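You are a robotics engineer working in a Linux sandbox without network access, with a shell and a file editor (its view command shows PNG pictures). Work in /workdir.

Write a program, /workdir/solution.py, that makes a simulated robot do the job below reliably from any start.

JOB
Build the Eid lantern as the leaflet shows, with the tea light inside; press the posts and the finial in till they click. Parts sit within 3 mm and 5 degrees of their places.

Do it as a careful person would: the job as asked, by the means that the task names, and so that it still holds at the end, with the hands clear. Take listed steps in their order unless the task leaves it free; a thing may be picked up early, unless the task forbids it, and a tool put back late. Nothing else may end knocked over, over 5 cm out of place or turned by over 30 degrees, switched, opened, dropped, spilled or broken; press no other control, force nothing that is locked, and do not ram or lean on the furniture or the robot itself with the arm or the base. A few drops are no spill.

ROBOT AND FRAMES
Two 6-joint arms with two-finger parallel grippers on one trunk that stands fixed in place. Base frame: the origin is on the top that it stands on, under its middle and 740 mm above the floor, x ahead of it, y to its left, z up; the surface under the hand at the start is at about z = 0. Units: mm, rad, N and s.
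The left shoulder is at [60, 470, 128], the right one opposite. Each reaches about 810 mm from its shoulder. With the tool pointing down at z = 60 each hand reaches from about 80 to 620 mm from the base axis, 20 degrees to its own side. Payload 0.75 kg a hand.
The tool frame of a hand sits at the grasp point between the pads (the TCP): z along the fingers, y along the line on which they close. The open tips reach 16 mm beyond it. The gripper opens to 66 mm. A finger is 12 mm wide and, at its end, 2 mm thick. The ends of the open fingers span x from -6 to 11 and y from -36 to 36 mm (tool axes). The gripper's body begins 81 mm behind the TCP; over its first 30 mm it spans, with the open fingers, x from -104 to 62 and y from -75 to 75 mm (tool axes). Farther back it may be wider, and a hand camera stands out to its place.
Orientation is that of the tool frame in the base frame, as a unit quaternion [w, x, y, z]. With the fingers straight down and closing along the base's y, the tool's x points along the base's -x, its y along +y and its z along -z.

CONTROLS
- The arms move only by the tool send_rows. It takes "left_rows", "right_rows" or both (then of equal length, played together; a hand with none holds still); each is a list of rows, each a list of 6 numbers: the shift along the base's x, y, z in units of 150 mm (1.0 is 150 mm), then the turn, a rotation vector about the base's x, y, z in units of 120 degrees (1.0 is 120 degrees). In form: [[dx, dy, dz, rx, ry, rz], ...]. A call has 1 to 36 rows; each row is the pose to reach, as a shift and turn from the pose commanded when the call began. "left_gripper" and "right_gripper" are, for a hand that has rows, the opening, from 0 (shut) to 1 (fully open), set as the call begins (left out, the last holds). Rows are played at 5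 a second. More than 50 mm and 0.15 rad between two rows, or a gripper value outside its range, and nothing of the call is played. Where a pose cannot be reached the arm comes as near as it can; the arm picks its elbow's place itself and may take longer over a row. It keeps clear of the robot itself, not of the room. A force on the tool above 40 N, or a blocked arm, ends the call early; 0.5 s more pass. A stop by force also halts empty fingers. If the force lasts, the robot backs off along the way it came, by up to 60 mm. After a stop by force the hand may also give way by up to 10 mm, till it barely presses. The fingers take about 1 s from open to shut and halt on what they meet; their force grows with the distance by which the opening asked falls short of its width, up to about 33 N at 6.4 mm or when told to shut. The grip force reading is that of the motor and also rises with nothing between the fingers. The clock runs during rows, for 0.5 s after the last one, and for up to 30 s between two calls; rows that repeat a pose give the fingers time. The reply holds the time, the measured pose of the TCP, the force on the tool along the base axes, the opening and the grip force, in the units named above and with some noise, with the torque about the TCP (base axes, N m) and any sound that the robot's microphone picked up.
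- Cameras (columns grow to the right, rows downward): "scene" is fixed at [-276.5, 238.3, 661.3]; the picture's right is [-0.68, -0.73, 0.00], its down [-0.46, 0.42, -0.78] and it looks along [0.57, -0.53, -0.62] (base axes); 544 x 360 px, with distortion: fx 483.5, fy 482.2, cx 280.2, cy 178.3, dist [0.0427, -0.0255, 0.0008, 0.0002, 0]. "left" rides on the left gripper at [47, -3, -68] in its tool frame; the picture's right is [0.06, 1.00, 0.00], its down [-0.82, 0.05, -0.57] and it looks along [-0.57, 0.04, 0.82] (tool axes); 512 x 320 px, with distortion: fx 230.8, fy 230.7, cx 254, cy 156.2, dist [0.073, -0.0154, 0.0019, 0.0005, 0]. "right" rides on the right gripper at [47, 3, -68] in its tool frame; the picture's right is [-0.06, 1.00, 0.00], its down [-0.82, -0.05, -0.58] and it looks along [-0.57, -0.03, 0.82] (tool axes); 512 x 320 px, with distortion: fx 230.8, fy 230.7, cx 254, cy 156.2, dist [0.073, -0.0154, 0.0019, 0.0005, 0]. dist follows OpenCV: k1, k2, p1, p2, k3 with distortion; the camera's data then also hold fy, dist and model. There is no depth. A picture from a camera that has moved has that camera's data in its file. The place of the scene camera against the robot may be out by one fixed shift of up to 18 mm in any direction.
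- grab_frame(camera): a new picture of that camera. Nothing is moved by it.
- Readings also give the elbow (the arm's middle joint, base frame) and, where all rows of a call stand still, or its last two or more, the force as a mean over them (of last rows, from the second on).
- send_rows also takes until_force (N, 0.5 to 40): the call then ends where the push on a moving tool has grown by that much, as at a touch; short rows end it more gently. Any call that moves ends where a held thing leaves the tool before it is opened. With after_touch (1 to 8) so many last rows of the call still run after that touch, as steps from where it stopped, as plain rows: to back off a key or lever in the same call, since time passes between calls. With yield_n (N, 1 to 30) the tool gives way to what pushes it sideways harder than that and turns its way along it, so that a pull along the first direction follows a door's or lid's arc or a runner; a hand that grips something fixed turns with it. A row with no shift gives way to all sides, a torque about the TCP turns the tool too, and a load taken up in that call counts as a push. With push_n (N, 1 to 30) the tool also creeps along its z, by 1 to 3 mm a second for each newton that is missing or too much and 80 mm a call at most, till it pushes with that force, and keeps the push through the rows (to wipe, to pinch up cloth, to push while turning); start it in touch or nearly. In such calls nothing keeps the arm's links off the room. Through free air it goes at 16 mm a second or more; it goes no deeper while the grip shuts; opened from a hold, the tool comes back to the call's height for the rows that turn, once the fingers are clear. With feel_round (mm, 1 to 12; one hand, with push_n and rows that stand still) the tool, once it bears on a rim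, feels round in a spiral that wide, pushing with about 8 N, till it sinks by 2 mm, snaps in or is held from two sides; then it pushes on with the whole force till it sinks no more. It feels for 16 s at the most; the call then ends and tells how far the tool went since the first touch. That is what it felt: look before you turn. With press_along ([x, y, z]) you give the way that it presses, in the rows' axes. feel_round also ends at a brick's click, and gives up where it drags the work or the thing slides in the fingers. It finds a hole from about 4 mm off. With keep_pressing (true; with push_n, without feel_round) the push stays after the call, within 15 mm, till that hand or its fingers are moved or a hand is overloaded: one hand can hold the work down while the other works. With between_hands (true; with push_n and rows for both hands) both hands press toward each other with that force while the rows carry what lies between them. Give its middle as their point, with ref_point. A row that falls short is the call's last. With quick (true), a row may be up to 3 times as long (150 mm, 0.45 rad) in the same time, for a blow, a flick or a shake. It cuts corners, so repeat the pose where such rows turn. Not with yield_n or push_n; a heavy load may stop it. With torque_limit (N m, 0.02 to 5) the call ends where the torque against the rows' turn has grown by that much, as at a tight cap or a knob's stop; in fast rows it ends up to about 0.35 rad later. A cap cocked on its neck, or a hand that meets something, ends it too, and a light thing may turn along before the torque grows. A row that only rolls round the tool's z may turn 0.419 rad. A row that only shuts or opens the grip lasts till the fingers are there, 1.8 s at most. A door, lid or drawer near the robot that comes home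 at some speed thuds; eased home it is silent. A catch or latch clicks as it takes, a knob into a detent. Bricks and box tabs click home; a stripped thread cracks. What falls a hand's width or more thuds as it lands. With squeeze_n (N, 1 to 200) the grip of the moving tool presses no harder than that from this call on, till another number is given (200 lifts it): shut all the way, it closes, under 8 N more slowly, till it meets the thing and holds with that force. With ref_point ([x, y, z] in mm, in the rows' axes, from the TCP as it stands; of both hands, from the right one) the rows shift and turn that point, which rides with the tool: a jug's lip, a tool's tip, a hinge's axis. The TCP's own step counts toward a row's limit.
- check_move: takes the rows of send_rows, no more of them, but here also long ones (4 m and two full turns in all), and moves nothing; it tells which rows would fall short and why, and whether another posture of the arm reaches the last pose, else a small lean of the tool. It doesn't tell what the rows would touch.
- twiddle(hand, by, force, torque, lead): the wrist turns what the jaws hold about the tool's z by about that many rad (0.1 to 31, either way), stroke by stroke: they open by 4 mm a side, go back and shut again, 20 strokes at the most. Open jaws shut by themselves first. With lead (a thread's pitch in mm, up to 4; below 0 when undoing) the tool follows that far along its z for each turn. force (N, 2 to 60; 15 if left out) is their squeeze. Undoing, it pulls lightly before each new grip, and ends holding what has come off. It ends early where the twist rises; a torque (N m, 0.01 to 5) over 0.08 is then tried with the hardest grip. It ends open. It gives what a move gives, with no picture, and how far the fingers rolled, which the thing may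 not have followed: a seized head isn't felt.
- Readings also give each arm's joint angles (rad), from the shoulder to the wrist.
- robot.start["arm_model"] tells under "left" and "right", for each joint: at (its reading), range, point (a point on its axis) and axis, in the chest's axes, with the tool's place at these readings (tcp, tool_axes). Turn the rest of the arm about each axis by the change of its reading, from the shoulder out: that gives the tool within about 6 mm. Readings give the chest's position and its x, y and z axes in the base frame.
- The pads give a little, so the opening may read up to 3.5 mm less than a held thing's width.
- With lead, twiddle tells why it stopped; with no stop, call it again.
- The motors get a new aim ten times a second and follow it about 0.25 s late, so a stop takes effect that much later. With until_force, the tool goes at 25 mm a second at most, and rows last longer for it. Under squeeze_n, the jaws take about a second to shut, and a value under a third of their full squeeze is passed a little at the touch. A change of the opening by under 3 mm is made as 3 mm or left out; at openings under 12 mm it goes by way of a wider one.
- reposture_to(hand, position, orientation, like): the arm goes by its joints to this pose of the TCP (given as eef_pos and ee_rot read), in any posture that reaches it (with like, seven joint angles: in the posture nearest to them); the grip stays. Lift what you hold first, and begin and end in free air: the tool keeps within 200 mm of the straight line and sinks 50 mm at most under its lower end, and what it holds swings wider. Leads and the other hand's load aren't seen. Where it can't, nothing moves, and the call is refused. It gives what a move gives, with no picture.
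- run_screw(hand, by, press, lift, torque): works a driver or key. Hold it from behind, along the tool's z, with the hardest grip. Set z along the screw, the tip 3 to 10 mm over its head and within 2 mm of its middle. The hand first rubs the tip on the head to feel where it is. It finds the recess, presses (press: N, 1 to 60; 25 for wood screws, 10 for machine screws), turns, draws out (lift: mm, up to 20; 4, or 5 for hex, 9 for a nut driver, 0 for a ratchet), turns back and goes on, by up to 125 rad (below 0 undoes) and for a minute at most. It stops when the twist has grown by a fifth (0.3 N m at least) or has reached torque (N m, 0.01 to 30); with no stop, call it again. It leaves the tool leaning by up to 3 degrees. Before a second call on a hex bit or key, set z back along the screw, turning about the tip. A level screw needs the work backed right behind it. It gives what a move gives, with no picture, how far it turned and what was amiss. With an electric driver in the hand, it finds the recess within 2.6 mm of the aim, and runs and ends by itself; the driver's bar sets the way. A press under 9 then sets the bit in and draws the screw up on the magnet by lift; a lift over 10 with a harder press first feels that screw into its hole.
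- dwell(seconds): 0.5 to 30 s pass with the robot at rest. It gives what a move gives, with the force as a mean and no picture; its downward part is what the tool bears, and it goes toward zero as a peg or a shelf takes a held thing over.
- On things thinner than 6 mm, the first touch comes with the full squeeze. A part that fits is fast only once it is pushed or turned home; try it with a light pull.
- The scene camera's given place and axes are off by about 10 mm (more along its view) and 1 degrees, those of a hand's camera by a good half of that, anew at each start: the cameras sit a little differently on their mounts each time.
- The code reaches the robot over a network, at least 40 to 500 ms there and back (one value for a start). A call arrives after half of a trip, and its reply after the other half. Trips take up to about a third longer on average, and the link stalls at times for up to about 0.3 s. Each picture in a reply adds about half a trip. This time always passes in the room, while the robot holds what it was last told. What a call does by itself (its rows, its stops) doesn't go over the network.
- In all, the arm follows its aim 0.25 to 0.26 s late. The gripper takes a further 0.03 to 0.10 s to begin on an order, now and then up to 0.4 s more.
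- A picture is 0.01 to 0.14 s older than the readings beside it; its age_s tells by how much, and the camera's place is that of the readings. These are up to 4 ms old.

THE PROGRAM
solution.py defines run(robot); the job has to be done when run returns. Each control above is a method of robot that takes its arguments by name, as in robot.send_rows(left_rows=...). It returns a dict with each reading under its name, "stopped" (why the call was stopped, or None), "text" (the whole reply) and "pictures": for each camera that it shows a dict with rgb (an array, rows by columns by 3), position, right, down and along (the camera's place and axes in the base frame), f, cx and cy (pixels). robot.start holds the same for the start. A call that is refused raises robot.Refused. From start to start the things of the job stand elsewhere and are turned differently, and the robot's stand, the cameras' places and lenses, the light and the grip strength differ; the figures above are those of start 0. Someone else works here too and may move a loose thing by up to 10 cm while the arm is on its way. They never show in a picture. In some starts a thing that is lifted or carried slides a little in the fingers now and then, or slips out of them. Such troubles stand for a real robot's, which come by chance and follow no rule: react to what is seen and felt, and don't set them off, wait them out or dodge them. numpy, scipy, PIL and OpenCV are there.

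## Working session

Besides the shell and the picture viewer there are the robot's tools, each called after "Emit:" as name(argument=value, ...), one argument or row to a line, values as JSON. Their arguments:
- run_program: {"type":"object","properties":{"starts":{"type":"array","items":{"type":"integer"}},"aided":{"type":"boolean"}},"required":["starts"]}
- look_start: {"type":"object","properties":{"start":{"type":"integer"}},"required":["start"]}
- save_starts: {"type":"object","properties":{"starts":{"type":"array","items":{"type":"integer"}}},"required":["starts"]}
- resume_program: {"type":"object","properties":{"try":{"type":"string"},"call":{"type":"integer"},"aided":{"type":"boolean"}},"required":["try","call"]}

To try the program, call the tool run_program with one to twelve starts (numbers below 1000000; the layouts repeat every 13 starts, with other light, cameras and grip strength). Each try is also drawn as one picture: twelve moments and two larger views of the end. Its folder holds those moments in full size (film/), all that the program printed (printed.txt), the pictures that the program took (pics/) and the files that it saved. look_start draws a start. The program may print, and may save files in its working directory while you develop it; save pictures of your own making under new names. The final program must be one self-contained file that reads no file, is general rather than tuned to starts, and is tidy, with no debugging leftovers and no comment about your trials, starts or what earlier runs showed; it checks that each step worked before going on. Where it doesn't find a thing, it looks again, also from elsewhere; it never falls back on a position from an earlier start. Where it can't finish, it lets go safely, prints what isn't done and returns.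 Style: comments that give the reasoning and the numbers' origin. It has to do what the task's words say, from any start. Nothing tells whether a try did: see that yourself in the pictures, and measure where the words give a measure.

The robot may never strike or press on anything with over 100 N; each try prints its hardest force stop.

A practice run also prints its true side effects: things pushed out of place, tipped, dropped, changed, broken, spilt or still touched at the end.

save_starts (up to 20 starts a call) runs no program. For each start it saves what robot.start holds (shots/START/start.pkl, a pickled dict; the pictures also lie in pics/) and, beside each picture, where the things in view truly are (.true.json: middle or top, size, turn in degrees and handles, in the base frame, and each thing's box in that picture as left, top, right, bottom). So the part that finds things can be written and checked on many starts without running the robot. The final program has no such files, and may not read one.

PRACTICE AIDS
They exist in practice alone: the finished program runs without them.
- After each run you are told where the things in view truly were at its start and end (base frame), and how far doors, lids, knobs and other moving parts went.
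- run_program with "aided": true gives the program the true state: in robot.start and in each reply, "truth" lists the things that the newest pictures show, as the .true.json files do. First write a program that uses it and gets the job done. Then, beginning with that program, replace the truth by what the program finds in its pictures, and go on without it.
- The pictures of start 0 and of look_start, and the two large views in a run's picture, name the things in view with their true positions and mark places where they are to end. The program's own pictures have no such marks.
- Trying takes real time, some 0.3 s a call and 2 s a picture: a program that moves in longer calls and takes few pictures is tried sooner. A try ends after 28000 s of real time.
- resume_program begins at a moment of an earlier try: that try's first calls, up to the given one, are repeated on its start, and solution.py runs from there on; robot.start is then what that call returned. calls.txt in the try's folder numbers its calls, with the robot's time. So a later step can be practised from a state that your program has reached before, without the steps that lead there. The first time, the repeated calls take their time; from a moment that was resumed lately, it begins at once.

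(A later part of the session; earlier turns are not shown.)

```bash
cd /workdir && cp /tmp/cand_062.py solution.py; for s in 43 160 3007; do echo "=== $s"; grep -v "survey" runs/068_start$s/log.txt | sed -e "s/the arm would meet the robot's body/BODY/" -e 's/  */ /g' | cut -c1-150; done
```

```text
=== 43
 12 look finial 0.88/78 s1.4 -> tool [ 292.3 -104.7 256.3]
 12 look finial 0.91/74 s0.3 -> tool [ 292.4 -104.7 256.3]
 12 look board 0.92/118 s0.8 -> tool [ 292. -104.6 257.5]
 12 look board 0.95/78 s1.0 -> tool [ 291.8 -104.7 257.5]
 13 13.7 ask pose [ 199. -489. 12.] NO row 10, 11 (row 10: BODY; short by 29.0 mm and 0.0 rad; no clear postu
 14 13.7 ask pose [ 199. -489. 12.] NO row 9, 10, 11 (row 9: BODY; short by 4.0 mm and 0.0 rad; no clear post
 !! Trouble the hand finds no way to take the finial
 !! SHOVE finial [ 189.65 -474.55 8.18]
 14 !! SEARCH finial
 16 34.1 travel tool [ 300.3 -539.9 270.3] F [ 2.1 -1.1 0.6] o66.0 
 18 38.6 travel tool [ 219.6 -329.5 289.7] F [1.4 2.3 0.8] o66.0 
 20 43.5 travel tool [ 316. -473.7 251.2] F [-0.2 -0.1 0.5] o66.0 
 22 46.6 travel tool [ 254.6 -362.9 250.5] F [ 2.3 -0.4 1.3] o66.0 
 found finial [ 189.02 -473.95 8.42 89.6 28.23 31.91]
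 shoved to [ 189.02 -473.95 8.42]
 24 46.6 ask pose [ 199. -488. 12.] NO row 10, 11 (row 10: BODY; short by 28.0 mm and 0.0 rad; no clear postu
 25 46.6 ask pose [ 198. -489. 12.] NO row 9, 10, 11 (row 9: BODY; short by 5.0 mm and 0.0 rad; no clear post
 !! Trouble the hand finds no way to take the finial
 !! SHOVE finial [ 189.02 -473.95 8.42]
 26 46.6 ask pose [ 181. -450. 16.] NO row 9, 10, 11 (row 9: BODY; short by 20.0 mm and 0.0 rad; no clear pos
 27 46.6 ask pose [ 181. -458. 16.] NO row 9, 10, 11 (row 9: BODY; short by 22.0 mm and 0.0 rad; no clear pos
 27 !! SEARCH finial
 found finial [ 189.33 -474.21 7.66 89.28 29.12 30.65]
 shoved to [ 189.33 -474.21 7.66]
 29 46.6 ask pose [ 199. -489. 11.] NO row 10, 11 (row 10: BODY; short by 30.0 mm and 0.0 rad; no clear postu
 30 46.6 ask pose [ 198. -489. 11.] NO row 9, 10, 11 (row 9: BODY; short by 5.0 mm and 0.0 rad; no clear post
 !! Trouble the hand finds no way to take the finial
 !! SHOVE finial [ 189.33 -474.21 7.66]
 30 !! SEARCH finial
 found finial [ 189.31 -475.63 3.72 89.11 29.77 29.63]
 shoved to [ 189.31 -475.63 3.72]
 !! Trouble the hand finds no way to take the finial
 !! SHOVE finial [ 189.31 -475.63 3.72]
 32 46.6 ask pose [ 234. -500. 10.] yes
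 33 46.6 ask route [ 238. -500. 45.] yes
 34 71.9 travel tool [ 239.5 -500.8 45.9] F [1. 0.7 1.4] o0.0 
 35 look finial 0.70/105 s2.9 -> tool [ 240.9 -502.7 46.2]
 36 73.3 straight tool [ 240.6 -498.8 21.9] F [-0.1 -0.5 0.8] o0.0 
 37 74.2 inch tool [ 240.4 -497.7 18.9] F [0.7 0.6 0.6] o0.0 
 38 75.2 inch tool [ 239.9 -498.1 16.4] F [2. 0.1 7.2] o0.0 
 39 76.2 inch tool [ 239.9 -498.1 16.3] F [ 0.4 -0.7 13. ] o0.0 
 40 77.3 relax tool [ 239.9 -498.1 16.4] F [ 0.9 -1.2 4.5] o0.0 
 41 78.3 straight tool [ 237.4 -497.1 18.1] F [-0.4 -0.1 -0.3] o0.0 
!! MOVED crescent finial [ 203. -482. 9.] -> [ 173. -474. 8.] yaw 11.0 tilt 92
 42 80.5 straight tool [ 191.4 -484.8 19.3] F [ 2.3 -0.9 -0.2] o0.0 
 43 82.3 rise tool [ 189.6 -484.3 63.3] F [-0.2 -0.8 -2.1] o0.0 
 43 !! SEARCH finial
 found finial [ 163.08 -463.85 6.02 92.85 -0.23 28.12]
 shoved to [ 163.08 -463.85 6.02]
 45 82.3 ask pose [ 169. -480. 10.] NO row 10, 11 (row 10: BODY; short by 28.0 mm and 0.0 rad; another postur
 46 82.3 ask pose [ 167. -472. 12.] NO row 9, 10, 11 (row 9: BODY; short by 4.0 mm and 0.0 rad; no clear post
 47 82.3 ask pose [ 168. -473. 12.] NO row 10, 11 (row 10: BODY; short by 26.0 mm and 0.0 rad; another postur
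 !! Trouble the hand finds no way to take the finial
 !! SHOVE finial [ 163.08 -463.85 6.02]
 48 82.3 ask pose [ 164. -439. 11.] NO row 9, 10, 11 (row 9: BODY; short by 13.0 mm and 0.0 rad; no clear pos
 49 82.3 ask pose [ 161. -435. 11.] NO row 9, 10, 11 (row 9: BODY; short by 17.0 mm and 0.0 rad; no clear pos
 50 82.3 ask pose [ 165. -444. 11.] NO row 9, 10, 11 (row 9: BODY; short by 12.0 mm and 0.0 rad; no clear pos
 51 82.3 ask pose [ 164. -447. 11.] NO row 9, 10, 11 (row 9: BODY; short by 13.0 mm and 0.0 rad; no clear pos
 52 82.3 ask pose [ 175. -442. 11.] NO row 9, 10, 11 (row 9: BODY; short by 8.0 mm and 0.0 rad; another postu
 53 82.3 ask pose [ 174. -439. 11.] NO row 9, 10, 11 (row 9: BODY; short by 4.0 mm and 0.0 rad; another postu
 54 82.3 ask pose [ 175. -444. 11.] NO row 10, 11 (row 10: BODY; short by 22.0 mm and 0.0 rad; another postur
 55 82.3 ask pose [ 174. -447. 11.] NO row 9, 10, 11 (row 9: BODY; short by 4.0 mm and 0.0 rad; another postu
 56 82.3 ask pose [ 174. -515. 11.] NO row 9, 10, 11 (row 9: BODY; short by 5.0 mm and 0.0 rad; another postu
 57 82.3 ask pose [ 175. -510. 11.] NO row 9, 10, 11 (row 9: BODY; short by 9.0 mm and 0.0 rad; no clear post
 58 82.3 ask pose [ 174. -506. 11.] NO row 9, 10, 11 (row 9: BODY; short by 4.0 mm and 0.0 rad; another postu
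 59 82.3 ask pose [ 170. -503. 11.] NO row 9, 10, 11 (row 9: BODY; short by 9.0 mm and 0.0 rad; no clear post
 60 82.3 ask pose [ 182. -512. 11.] yes
 61 82.3 ask route [ 186. -513. 46.] yes
 62 94.7 travel tool [ 184.6 -512.2 45.1] F [-2. -0.3 -0.1] o0.0 
 63 look finial 0.54/94 s3.7 -> tool [ 184.3 -511.8 46.5]
 64 96.1 straight tool [ 186.5 -513.7 16.7] F [ 0.2 -0.8 1. ] o0.0 
 65 97.0 inch tool [ 186.4 -514. 13.3] F [2.6 0.9 5.4] o0.0 
 66 98.0 inch tool [ 186.4 -514. 13.1] F [ 6.8 1.7 17.8] o0.0 
 67 99.2 relax tool [ 186.4 -513.9 13.3] F [ 2.3 -1.1 6.5] o0.0 
 68 100.2 straight tool [ 186.2 -514. 14.3] F [ 0.4 -0.8 -1.5] o0.0 
!! MOVED crescent finial [ 173. -474. 8.] -> [ 170. -415. 8.] yaw 13.0 tilt 92
 69 102.5 straight tool [ 169.6 -449.5 15.5] F [ 2.5 -0.4 -0.4] o0.0 out of reach right hand out of reach, approached as far as the arm can: row 9 (ro
 70 103.7 rise tool [ 168.6 -448.4 28.2] F [-0.3 0.6 -3. ] o0.0 out of reach right hand out of reach, approached as far as the arm can: row 3 (row 3: 
 71 !! SEARCH finial
 73 106.8 rise tool [ 171.8 -448.4 42.3] F [ 2.5 0.6 -6.2] o0.0 out of reach right hand out of reach, approached as far as the arm can: row 3 (row 3: 
 75 107.4 ask route [ 220. -330. 290.] yes
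!! MOVED lantern roof [ 376. -325. 39.] -> [ 386. -320. 39.] yaw -87.0 tilt 8
!! MOVED lantern parts board [ 325. -405. 10.] -> [ 337. -401. 10.] yaw -88.0 tilt 0
 76 113.6 travel tool [ 220.4 -330. 281.3] F [-0.1 0.4 -2.7] o66.0 stops so far: 2
 found finial [ 163.58 -403.97 9.24 92.61 0.8 17.36]
 shoved to [ 163.58 -403.97 9.24]
 78 113.6 ask pose [ 163. -414. 14.] NO row 9, 10, 11 (row 9: BODY; short by 32.0 mm and 0.0 rad; no clear pos
 79 113.6 ask pose [ 164. -422. 14.] NO row 9, 10, 11 (row 9: BODY; short by 32.0 mm and 0.0 rad; no clear pos
 80 113.6 ask pose [ 162. -413. 13.] NO row 9, 10, 11 (row 9: BODY; short by 35.0 mm and 0.0 rad; no clear pos
 81 113.6 ask pose [ 164. -420. 15.] NO row 9, 10, 11 (row 9: BODY; short by 34.0 mm and 0.0 rad; no clear pos
 82 113.6 ask pose [ 164. -419. 15.] NO row 9, 10, 11 (row 9: BODY; short by 37.0 mm and 0.0 rad; no clear pos
 83 113.6 ask pose [ 164. -413. 14.] NO row 9, 10, 11 (row 9: BODY; short by 30.0 mm and 0.0 rad; no clear pos
 84 113.6 ask pose [ 166. -421. 14.] NO row 9, 10, 11 (row 9: BODY; short by 30.0 mm and 0.0 rad; no clear pos
 85 113.6 ask pose [ 163. -412. 13.] NO row 9, 10, 11 (row 9: BODY; short by 33.0 mm and 0.0 rad; no clear pos
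 86 113.6 ask pose [ 165. -422. 13.] NO row 9, 10, 11 (row 9: BODY; short by 29.0 mm and 0.0 rad; no clear pos
 87 113.6 ask pose [ 166. -420. 15.] NO row 9, 10, 11 (row 9: BODY; short by 33.0 mm and 0.0 rad; no clear pos
 88 113.6 ask pose [ 165. -415. 15.] NO row 9, 10, 11 (row 9: BODY; short by 29.0 mm and 0.0 rad; no clear pos
 89 113.6 ask pose [ 166. -418. 15.] NO row 9, 10, 11 (row 9: BODY; short by 35.0 mm and 0.0 rad; no clear pos
 90 113.6 ask pose [ 166. -412. 14.] NO row 9, 10, 11 (row 9: BODY; short by 28.0 mm and 0.0 rad; no clear pos
 91 113.6 ask pose [ 168. -420. 14.] NO row 9, 10, 11 (row 9: BODY; short by 28.0 mm and 0.0 rad; no clear pos
 92 113.6 ask pose [ 166. -411. 13.] NO row 9, 10, 11 (row 9: BODY; short by 31.0 mm and 0.0 rad; no clear pos
 93 113.6 ask pose [ 168. -421. 13.] NO row 9, 10, 11 (row 9: BODY; short by 27.0 mm and 0.0 rad; no clear pos
 94 113.6 ask pose [ 168. -418. 15.] NO row 9, 10, 11 (row 9: BODY; short by 30.0 mm and 0.0 rad; no clear pos
 95 113.6 ask pose [ 167. -413. 15.] NO row 9, 10, 11 (row 9: BODY; short by 26.0 mm and 0.0 rad; no clear pos
 96 113.6 ask pose [ 168. -417. 15.] NO row 9, 10, 11 (row 9: BODY; short by 32.0 mm and 0.0 rad; no clear pos
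 97 113.6 ask pose [ 168. -415. 15.] NO row 9, 10, 11 (row 9: BODY; short by 26.0 mm and 0.0 rad; no clear pos
 !! Trouble the hand finds no way to take the finial
 98 119.0 rise tool [ 221. -329.8 353. ] F [-1. -1.6 -2.4] o66.0 stops so far: 2
=== 160
 12 look finial 0.87/75 s1.4 -> tool [ 294.8 -103.3 258.3]
 12 look board 0.91/122 s1.0 -> tool [ 294.6 -103.3 259.8]
 12 look board 1.00/52 s0.6 -> tool [ 294.6 -103.4 259.8]
 13 14.4 ask pose [ 200. -489. 12.] NO row 9, 10, 11 (row 9: BODY; short by 5.0 mm and 0.0 rad; no clear post
 14 14.4 ask pose [ 199. -490. 12.] NO row 9, 10, 11 (row 9: BODY; short by 8.0 mm and 0.0 rad; no clear post
 !! Trouble the hand finds no way to take the finial
 !! SHOVE finial [ 190.19 -475.19 8.39]
 14 !! SEARCH finial
 16 36.4 travel tool [ 300.1 -539.5 267.6] F [ 2.3 -0.6 2. ] o66.0 
 18 41.0 travel tool [ 219.3 -333.4 289. ] F [0.9 1.7 1.6] o66.0 
 20 46.0 travel tool [ 316.5 -476.7 250.2] F [-1.6 -0.5 -0.6] o66.0 
 22 49.3 travel tool [ 254.9 -362.7 249.1] F [1.6 0.9 0.8] o66.0 
 found finial [ 189.33 -475.69 6.97 89.67 28.31 31.79]
 shoved to [ 189.33 -475.69 6.97]
 24 49.3 ask pose [ 198. -491. 10.] NO row 9, 10, 11 (row 9: BODY; short by 6.0 mm and 0.0 rad; no clear post
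 !! Trouble the hand finds no way to take the finial
 !! SHOVE finial [ 189.33 -475.69 6.97]
 24 !! SEARCH finial
 found finial [ 189.83 -475.58 8.03 89.85 27.96 32.04]
 shoved to [ 189.83 -475.58 8.03]
 26 49.3 ask pose [ 200. -488. 13.] NO row 9, 10, 11 (row 9: BODY; short by 4.0 mm and 0.0 rad; no clear post
 27 49.3 ask pose [ 199. -490. 11.] NO row 10, 11 (row 10: BODY; short by 31.0 mm and 0.0 rad; no clear postu
 28 49.3 ask pose [ 199. -490. 11.] NO row 9, 10, 11 (row 9: BODY; short by 6.0 mm and 0.0 rad; no clear post
 !! Trouble the hand finds no way to take the finial
 !! SHOVE finial [ 189.83 -475.58 8.03]
 28 !! SEARCH finial
 found finial [ 189.98 -475.58 7.67 89.8 28.12 31.55]
 shoved to [ 189.98 -475.58 7.67]
 30 49.3 ask pose [ 199. -490. 11.] NO row 10, 11 (row 10: BODY; short by 31.0 mm and 0.0 rad; no clear postu
 31 49.3 ask pose [ 199. -491. 11.] NO row 9, 10, 11 (row 9: BODY; short by 6.0 mm and 0.0 rad; no clear post
 !! Trouble the hand finds no way to take the finial
 !! SHOVE finial [ 189.98 -475.58 7.67]
 31 !! SEARCH finial
 found finial [ 190.12 -476.89 5.51 89.4 29.47 30.98]
 shoved to [ 190.12 -476.89 5.51]
 !! Trouble the hand finds no way to take the finial
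 !! SHOVE finial [ 190.12 -476.89 5.51]
 33 49.3 ask pose [ 235. -501. 12.] yes
 34 49.3 ask route [ 239. -502. 47.] yes
 35 86.6 travel tool [ 241.7 -501. 49.3] F [ 0.5 -0.4 0.4] o0.0 
 36 look finial 0.90/91 s2.4 -> tool [ 242.8 -502.3 49.3]
 37 88.2 straight tool [ 241.3 -499.1 23.3] F [0.7 0. 0.7] o0.0 
 38 89.3 inch tool [ 240.6 -499.6 19.7] F [ 0.7 -0.7 0.4] o0.0 
 39 90.3 inch tool [ 240.8 -499.7 16.5] F [ 0.5 -0.7 -0.2] o0.0 
!! MOVED crescent finial [ 203. -482. 9.] -> [ 173. -470. 9.] yaw 13.0 tilt 92
 40 92.8 straight tool [ 196.9 -488.4 16.1] F [ 6. -2.3 6.9] o0.0 
 41 94.7 rise tool [ 194.2 -489.5 59.6] F [ 0. 1.3 -1.5] o0.0 
 41 !! SEARCH finial
 43 99.5 rise tool [ 191.3 -489.3 238.7] F [-0.4 -0.3 -1.6] o0.0 
 44 101.8 travel tool [ 299. -538. 268.6] F [-1.9 -0.4 -2.5] o66.0 
 46 106.7 travel tool [ 219.5 -331.2 288.1] F [1.1 0.3 2.1] o66.0 
 48 112.5 travel tool [ 321.4 -474.9 252.1] F [-0.9 -0.2 0.5] o66.0 
 50 116.4 travel tool [ 256.4 -362.5 248.7] F [1.8 1. 2.3] o66.0 
 52 120.2 travel tool [ 126.5 -360.7 252.3] F [0.6 0.5 0.6] o66.0 
 found finial [ 168.64 -459.49 10.48 91.87 -0.2 5.39]
 shoved to [ 168.64 -459.49 10.48]
 54 120.2 ask pose [ 168. -475. 16.] NO row 9, 10, 11 (row 9: BODY; short by 35.0 mm and 0.0 rad; no clear pos
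 55 120.2 ask pose [ 168. -467. 16.] NO row 9, 10, 11 (row 9: BODY; short by 37.0 mm and 0.0 rad; no clear pos
 56 120.2 ask pose [ 167. -466. 15.] NO row 9, 10, 11 (row 9: BODY; short by 39.0 mm and 0.0 rad; no clear pos
 57 120.2 ask pose [ 168. -474. 16.] NO row 9, 10, 11 (row 9: BODY; short by 38.0 mm and 0.0 rad; no clear pos
 58 120.2 ask pose [ 168. -469. 16.] NO row 9, 10, 11 (row 9: BODY; short by 34.0 mm and 0.0 rad; no clear pos
 59 120.2 ask pose [ 168. -472. 17.] NO row 9, 10, 11 (row 9: BODY; short by 41.0 mm and 0.0 rad; no clear pos
 60 120.2 ask pose [ 171. -475. 16.] NO row 9, 10, 11 (row 9: BODY; short by 33.0 mm and 0.0 rad; no clear pos
 61 120.2 ask pose [ 170. -467. 16.] NO row 9, 10, 11 (row 9: BODY; short by 34.0 mm and 0.0 rad; no clear pos
 62 120.2 ask pose [ 170. -477. 15.] NO row 9, 10, 11 (row 9: BODY; short by 30.0 mm and 0.0 rad; no clear pos
 63 120.2 ask pose [ 170. -466. 15.] NO row 9, 10, 11 (row 9: BODY; short by 37.0 mm and 0.0 rad; no clear pos
 64 120.2 ask pose [ 171. -474. 16.] NO row 9, 10, 11 (row 9: BODY; short by 36.0 mm and 0.0 rad; no clear pos
 65 120.2 ask pose [ 171. -469. 16.] NO row 9, 10, 11 (row 9: BODY; short by 30.0 mm and 0.0 rad; no clear pos
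 66 120.2 ask pose [ 171. -472. 17.] NO row 9, 10, 11 (row 9: BODY; short by 38.0 mm and 0.0 rad; no clear pos
 67 120.2 ask pose [ 171. -470. 17.] NO row 9, 10, 11 (row 9: BODY; short by 29.0 mm and 0.0 rad; no clear pos
 !! Trouble the hand finds no way to take the finial
 68 126.9 rise tool [ 125.2 -360.4 334.8] F [-0.4 -0.2 -2.4] o66.0 
=== 3007
 12 look finial 0.89/76 s1.7 -> tool [291.3 -99.8 256.5]
 12 look finial 0.90/72 s0.7 -> tool [291.3 -99.9 256.5]
 12 look board 0.89/113 s0.7 -> tool [291.2 -99.9 257.6]
 12 look board 0.86/90 s1.8 -> tool [291.1 -99.7 257.5]
 13 18.9 ask pose [ 199. -489. 11.] NO row 10, 11 (row 10: BODY; short by 30.0 mm and 0.0 rad; no clear postu
 14 18.9 ask pose [ 198. -489. 11.] NO row 9, 10, 11 (row 9: BODY; short by 5.0 mm and 0.0 rad; no clear post
 !! Trouble the hand finds no way to take the finial
 !! SHOVE finial [ 189.48 -474.68 7.97]
 14 !! SEARCH finial
 16 42.7 travel tool [ 299.5 -539.9 266.7] F [ 2.4 -0.2 1. ] o65.9 
 found finial [ 189.02 -474.46 14.66 87.73 32.54 30.96]
 shoved to [ 189.02 -474.46 14.66]
 18 42.7 ask pose [ 196. -489. 18.] NO row 9, 10, 11 (row 9: BODY; short by 4.0 mm and 0.0 rad; no clear post
 19 42.7 ask pose [ 199. -488. 18.] NO row 10, 11 (row 10: BODY; short by 23.0 mm and 0.0 rad; no clear postu
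 20 42.7 ask pose [ 198. -489. 18.] NO row 10, 11 (row 10: BODY; short by 29.0 mm and 0.0 rad; no clear postu
 21 42.7 ask pose [ 200. -488. 18.] yes
 22 42.7 ask route [ 213. -478. 78.] yes
 23 50.0 travel tool [ 212.8 -477.7 77.5] F [ 0.4 -0.2 1.9] o26.9 
 24 look finial 0.90/92 s2.4 -> tool [ 210.8 -477.3 78.1]
 25 52.9 straight tool [ 205.9 -485.3 31.4] F [0.6 0.3 1.6] o26.9 
 26 look finial 0.89/123 s1.1 -> tool [ 205.3 -485.1 31.1]
 27 55.0 straight tool [ 205.1 -485.2 24.7] F [ 0.1 -0.5 35.4] o25.9 
 28 56.5 relax tool [ 205.1 -485.3 25.4] F [ 0.5 -1.3 15.3] o26.2 
!! MOVED crescent finial [ 203. -482. 9.] -> [ 194. -475. 8.] yaw 15.0 tilt 104
 29 58.7 grip tool [ 206.3 -485.1 24.2] F [ 0.2 -0.1 3.8] o0.0 
 30 61.1 grip tool [ 201.7 -488.1 25.5] F [-3. -3.4 10.3] o25.9 
 31 61.1 ask pose [ 198. -488. 11.] yes
 32 61.1 ask route [ 200. -488. 71.] yes
 33 63.9 travel tool [ 200.6 -487.4 67.9] F [ 1.2 -0.6 -0.8] o26.9 
 34 look finial 0.16/113 s1.2 MISSING ['finial', 'finial'] -> tool [ 199.9 -487.3 68.5]
 34 look finial 0.24/117 s1.6 MISSING ['finial', 'finial'] -> tool [ 199.9 -487.3 68.5]
 34 !! SEARCH finial
 found finial [ 183.41 -462.43 7.96 91.76 8.42 16.43]
 !! Trouble the hand finds no way to take the finial
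 !! SHOVE finial [ 183.41 -462.43 7.96]
 36 63.9 ask pose [ 184. -442. 14.] yes
 37 63.9 ask route [ 188. -441. 49.] yes
 38 72.5 travel tool [ 188.7 -440.7 49.8] F [ 2.7 -0.1 -0.1] o0.0 
 39 look finial 0.73/90 s1.5 -> tool [ 189.6 -440.2 50.2]
 40 74.8 straight tool [ 189.4 -440.6 21.2] F [1.4 0.2 1.5] o0.0 
 41 76.1 inch tool [ 189.1 -440.8 17.7] F [0.7 0.7 1.4] o0.0 
 42 77.5 inch tool [ 188.9 -441.2 15.4] F [ 1.5 1.3 10.7] o0.0 
 43 79.0 relax tool [ 188.9 -441.2 15.5] F [-0.3 0.2 4.7] o0.0 
 44 80.3 straight tool [ 187.2 -441.4 18.5] F [-0.8 -0.1 -1.2] o0.0 
!! MOVED crescent finial [ 193. -474. 9.] -> [ 186. -539. 9.] yaw -72.0 tilt 92
 45 83.9 straight tool [ 211.5 -528.3 17.2] F [-1.9 0.8 0.7] o0.0 
 46 86.1 rise tool [ 210.1 -527.1 60.9] F [ 0.1 0.1 -1.9] o0.0 
 46 !! SEARCH finial
 48 91.2 rise tool [ 209.5 -526.8 242.8] F [-0.8 -0.3 -1.7] o0.0 
 49 95.2 travel tool [ 219.9 -329.6 288.6] F [-1.8 -1.7 -1.7] o65.9 
 51 100.7 travel tool [ 300.4 -400.9 280.1] F [-2.8 0.4 -1.3] o65.9 
 found finial [ 194.78 -537.49 9.96 90.79 -44.18 -73.77]
 shoved to [ 194.78 -537.49 9.96]
 53 100.7 ask pose [ 184. -538. 15.] NO row 11 (row 11: BODY; short by 13.0 mm and 0.0 rad; no clear posture r
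 54 100.7 ask pose [ 184. -536. 14.] yes
 55 100.7 ask route [ 190. -539. 74.] yes
 56 107.0 travel tool [ 190.1 -537.7 73.3] F [ 1.8 -0.1 0.4] o26.9 
 57 look finial 0.90/96 s2.5 -> tool [ 190.6 -537.9 73.3]
 58 109.8 straight tool [ 186.2 -538.9 32.4] F [0.1 1. 0.6] o26.9 
 59 look finial 0.80/116 s1.1 -> tool [ 186.1 -538.7 32.3]
 60 111.9 straight tool [ 187.5 -537.8 20.3] F [0.6 0.4 1.4] o26.9 
 61 113.3 inch tool [ 186.5 -537.5 16.8] F [-0.1 -0.1 1.6] o26.9 
 62 114.7 inch tool [ 186.8 -537.4 14.9] F [1. 0.5 9.6] o26.9 
 63 116.3 relax tool [ 186.8 -537.4 15. ] F [2.1 0.5 0.9] o27.2 
 64 118.4 grip tool [ 186.6 -537.6 15.1] F [ 1.2 0.4 -0.1] o16.3 
 65 120.6 straight held [ -65.08 -347.62 30.28] [86.31 30.88 -0.84] F [-1. 0.1 -1.6] o16.3 
 67 120.6 ask route [ 400. -571. 40.] yes
 68 120.6 ask route [ 400. -571. 40.] yes
 69 128.2 travel held [ 150.63 -371.39 32.57] [ 91.56 -10.79 -10.36] F [-0.2 -0.7 1.2] o16.3 
 70 look finial 0.84/129 s1.0 grip [ 0.48 0.01 0.04 -1.11 0.64 -0.77] -> held [ 149.83 -370.91 32.84] [ 91.03 -9.74 -11.44]
 71 131.1 straight held [ 152.13 -372.29 17.27] [ 91.78 -10.77 -10.32] F [ 1. -0.7 0.9] o16.3 
 72 132.5 inch held [ 150.12 -372.49 14.39] [ 91.75 -10.59 -10.08] F [ 1.8 -0.4 0.3] o16.3 
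 73 133.9 inch held [ 149.41 -372.49 11.29] [ 91.85 -10.31 -9.94] F [1.1 1.1 1.9] o16.3 
 74 135.2 inch held [ 149.3 -372.51 11.1 ] [ 91.84 -10.45 -10. ] F [-0.2 0.6 6.9] o16.3 
 75 136.6 inch held [ 149.3 -372.51 11. ] [ 91.84 -10.45 -10. ] F [ 2. 1.1 10.9] o16.3 
 76 138.2 relax held [ 149.34 -372.51 11.22] [ 91.85 -10.44 -9.72] F [-1.4 -0.1 4.2] o16.3 
 77 139.9 grip held [ 148.08 -376.92 12.97] [ 91.85 -11.05 -9.76] F [-0.9 -1.5 5.9] o26.6 
 78 142.1 rise tool [ 396.9 -575.1 60.4] F [-1. 0.1 -2.1] o27.2 
 79 144.4 rise tool [ 396.2 -574.4 141.2] F [ 1.2 0.8 -1.3] o27.2 
```

```bash
cd /workdir && ls && cmp solution.py /tmp/cand_062.py && echo same; wc -l src/*.py solution.py; diff -r /tmp/src_062 src | head -300
```

```text
__pycache__
build.sh
dev.py
devhooks.py
ed.py
ev.sh
geofit.py
kin.py
layouts.py
m_base.py
m_common.py
m_finger.py
m_joint.py
m_joint2.py
m_joint3.py
m_joint4.py
m_kin.py
m_lag.py
m_rack.py
m_roof.py
mc.py
mc2.py
pics
pix.py
plot.py
relook.py
res.sh
runs
selfcol.py
selfcol2.py
selfcol3.py
sheet.py
shots
slides.py
sol_mod.py
solution.py
src
start0
t1.py
t10.py
t11.py
t12.py
t13.py
t14.py
t15.py
t16.py
t17.py
t2.py
t3.py
t4.py
t5.py
t6.py
t7.py
t8.py
t9.py
t_click.py
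t_cover.py
t_d.py
t_dir.py
t_err.py
t_f2.py
t_f3.py
t_f4.py
t_f5.py
t_fall.py
t_fin.py
t_fin2.py
t_find.py
t_fs.py
t_guard.py
t_lean.py
t_mount.py
t_mount2.py
t_mount3.py
t_p.py
t_p2.py
t_rough.py
t_sh.py
t_sl.py
t_stand.py
t_stand2.py
t_tl.py
t_tl2.py
t_up.py
t_wall.py
t_wall2.py
t_wall3.py
t_wall4.py
tmp
x_all.py
x_check.py
x_drop.py
x_fall.py
x_fg.py
x_fin.py
x_joint.py
x_only.py
x_pan.py
x_pdrop.py
x_pdrop2.py
x_pfall.py
x_pop.py
x_posts.py
x_press.py
x_res.py
x_roof.py
x_roof2.py
x_room.py
x_survey.py
x_t.py
x_tea.py
same
    89 src/a_head.py
   368 src/b_vision.py
   155 src/c_shapes.py
   325 src/d_arm.py
   202 src/e_world.py
   383 src/f_eyes.py
   645 src/g_job.py
  2144 solution.py
  4311 total
diff -r /tmp/src_062/a_head.py src/a_head.py
10a11
> import re
diff -r /tmp/src_062/d_arm.py src/d_arm.py
74d73
<         self.barred = []
125,128d123
<     def balks_at(self, q):
<         """Whether the robot has declined to go near these joints; 0.25 rad is some 40 mm of the hand's way."""
<         return any(np.linalg.norm(q - barred) < 0.25 for barred in self.barred)
< 
150a146,158
>     def _rows(self, aims):
>         begin, units = self.frames(self.aim)[0], np.repeat([150, 120 * DEG], 3)
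>         return {self.side + "_rows": [(gap(begin, self.frames(aim)[0]) / units).tolist() for aim in aims]}
> 
>     def balks(self, path, passing=0):
>         """Whether the robot says that it would fall short on a way of joints, after the first `passing` of them."""
>         aims = [q - self.lag_at(q, np.zeros(6)) for q in path]
>         try:
>             short = self.robot.check_move(**self._rows(aims))["text"].partition("(")[0]
>         except self.robot.Refused:
>             return False
>         return any(int(row) > passing for row in re.findall(r"\d+", short))
> 
158,159c166
<             begin, chunk = self.frames(self.aim)[0], aims[first:first + 36]
<             rows = [(gap(begin, self.frames(aim)[0]) / np.repeat([150, 120 * DEG], 3)).tolist() for aim in chunk]
---
>             chunk = aims[first:first + 36]
161c168
<                 reply = self.robot.send_rows(**{self.side + "_rows": rows}, **options)
---
>                 reply = self.robot.send_rows(**self._rows(chunk), **options)
170d176
<                 self.barred.append(self.q)
diff -r /tmp/src_062/f_eyes.py src/f_eyes.py
48,49c48,49
<         self.fixtures = np.vstack([np.vstack(column) + self.arm.shoulder * (1, 1, 0)]
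<                                   + [circle(self.TRUNK_RADIUS, z) for z in range(0, 200, 20)])
---
>         trunk = [circle(self.TRUNK_RADIUS, z) for z in range(0, 200, 20)]
>         self.fixtures = self.body = np.vstack([np.vstack(column) + self.arm.shoulder * (1, 1, 0)] + trunk)
297a298,312
>     def near_body(self, poses):
>         """The robot keeps up to 35 mm more room to its own body than this model does, so there it is asked."""
>         return any(self.clearance(T, self.body, 66, False) < 35 for T in poses)
> 
>     def may_go_down(self, T, margin):
>         """Whether the robot would bring the hand down to T, even if that were `margin` mm nearer to its body."""
>         arm, poses = self.arm, [raised(T, h) for h in (60, 60, 30, 0)]
>         if not self.near_body(poses):
>             return True
>         inward = unit(min((arm.shoulder - T[:3, 3], -T[:3, 3]), key=lambda v: np.hypot(*v[:2])) * (1, 1, 0))
>         stops = [arm.joints_for(self.reachable(shift(*inward * s) @ U)) for s, U in zip([-80] + [margin] * 3, poses)]
>         stops = [q for q in stops if q is not None]
>         # The way there is no part of the question; it only leads the joints round, 80 mm farther out.
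>         return not (stops and arm.balks([*np.linspace(arm.q, stops[0], 9)[1:], *stops[1:]], 8))
> 
340c355,356
<                     return self.route(T, level, speed)
---
>                     if not (self.near_body(map(arm.tool, path)) and arm.balks(path[::-1 - len(path) // 36][::-1])):
>                         return self.route(T, level, speed)
361c377
<             if above is not None and abs(T[2, 1]) < 0.7 and not self.arm.balks_at(above):
---
>             if above is not None and abs(T[2, 1]) < 0.7:
365c381
<                 if suits is None or suits(k):
---
>                 if (suits is None or suits(k)) and self.may_go_down(poses[k], min(room + 3, 6)):
```

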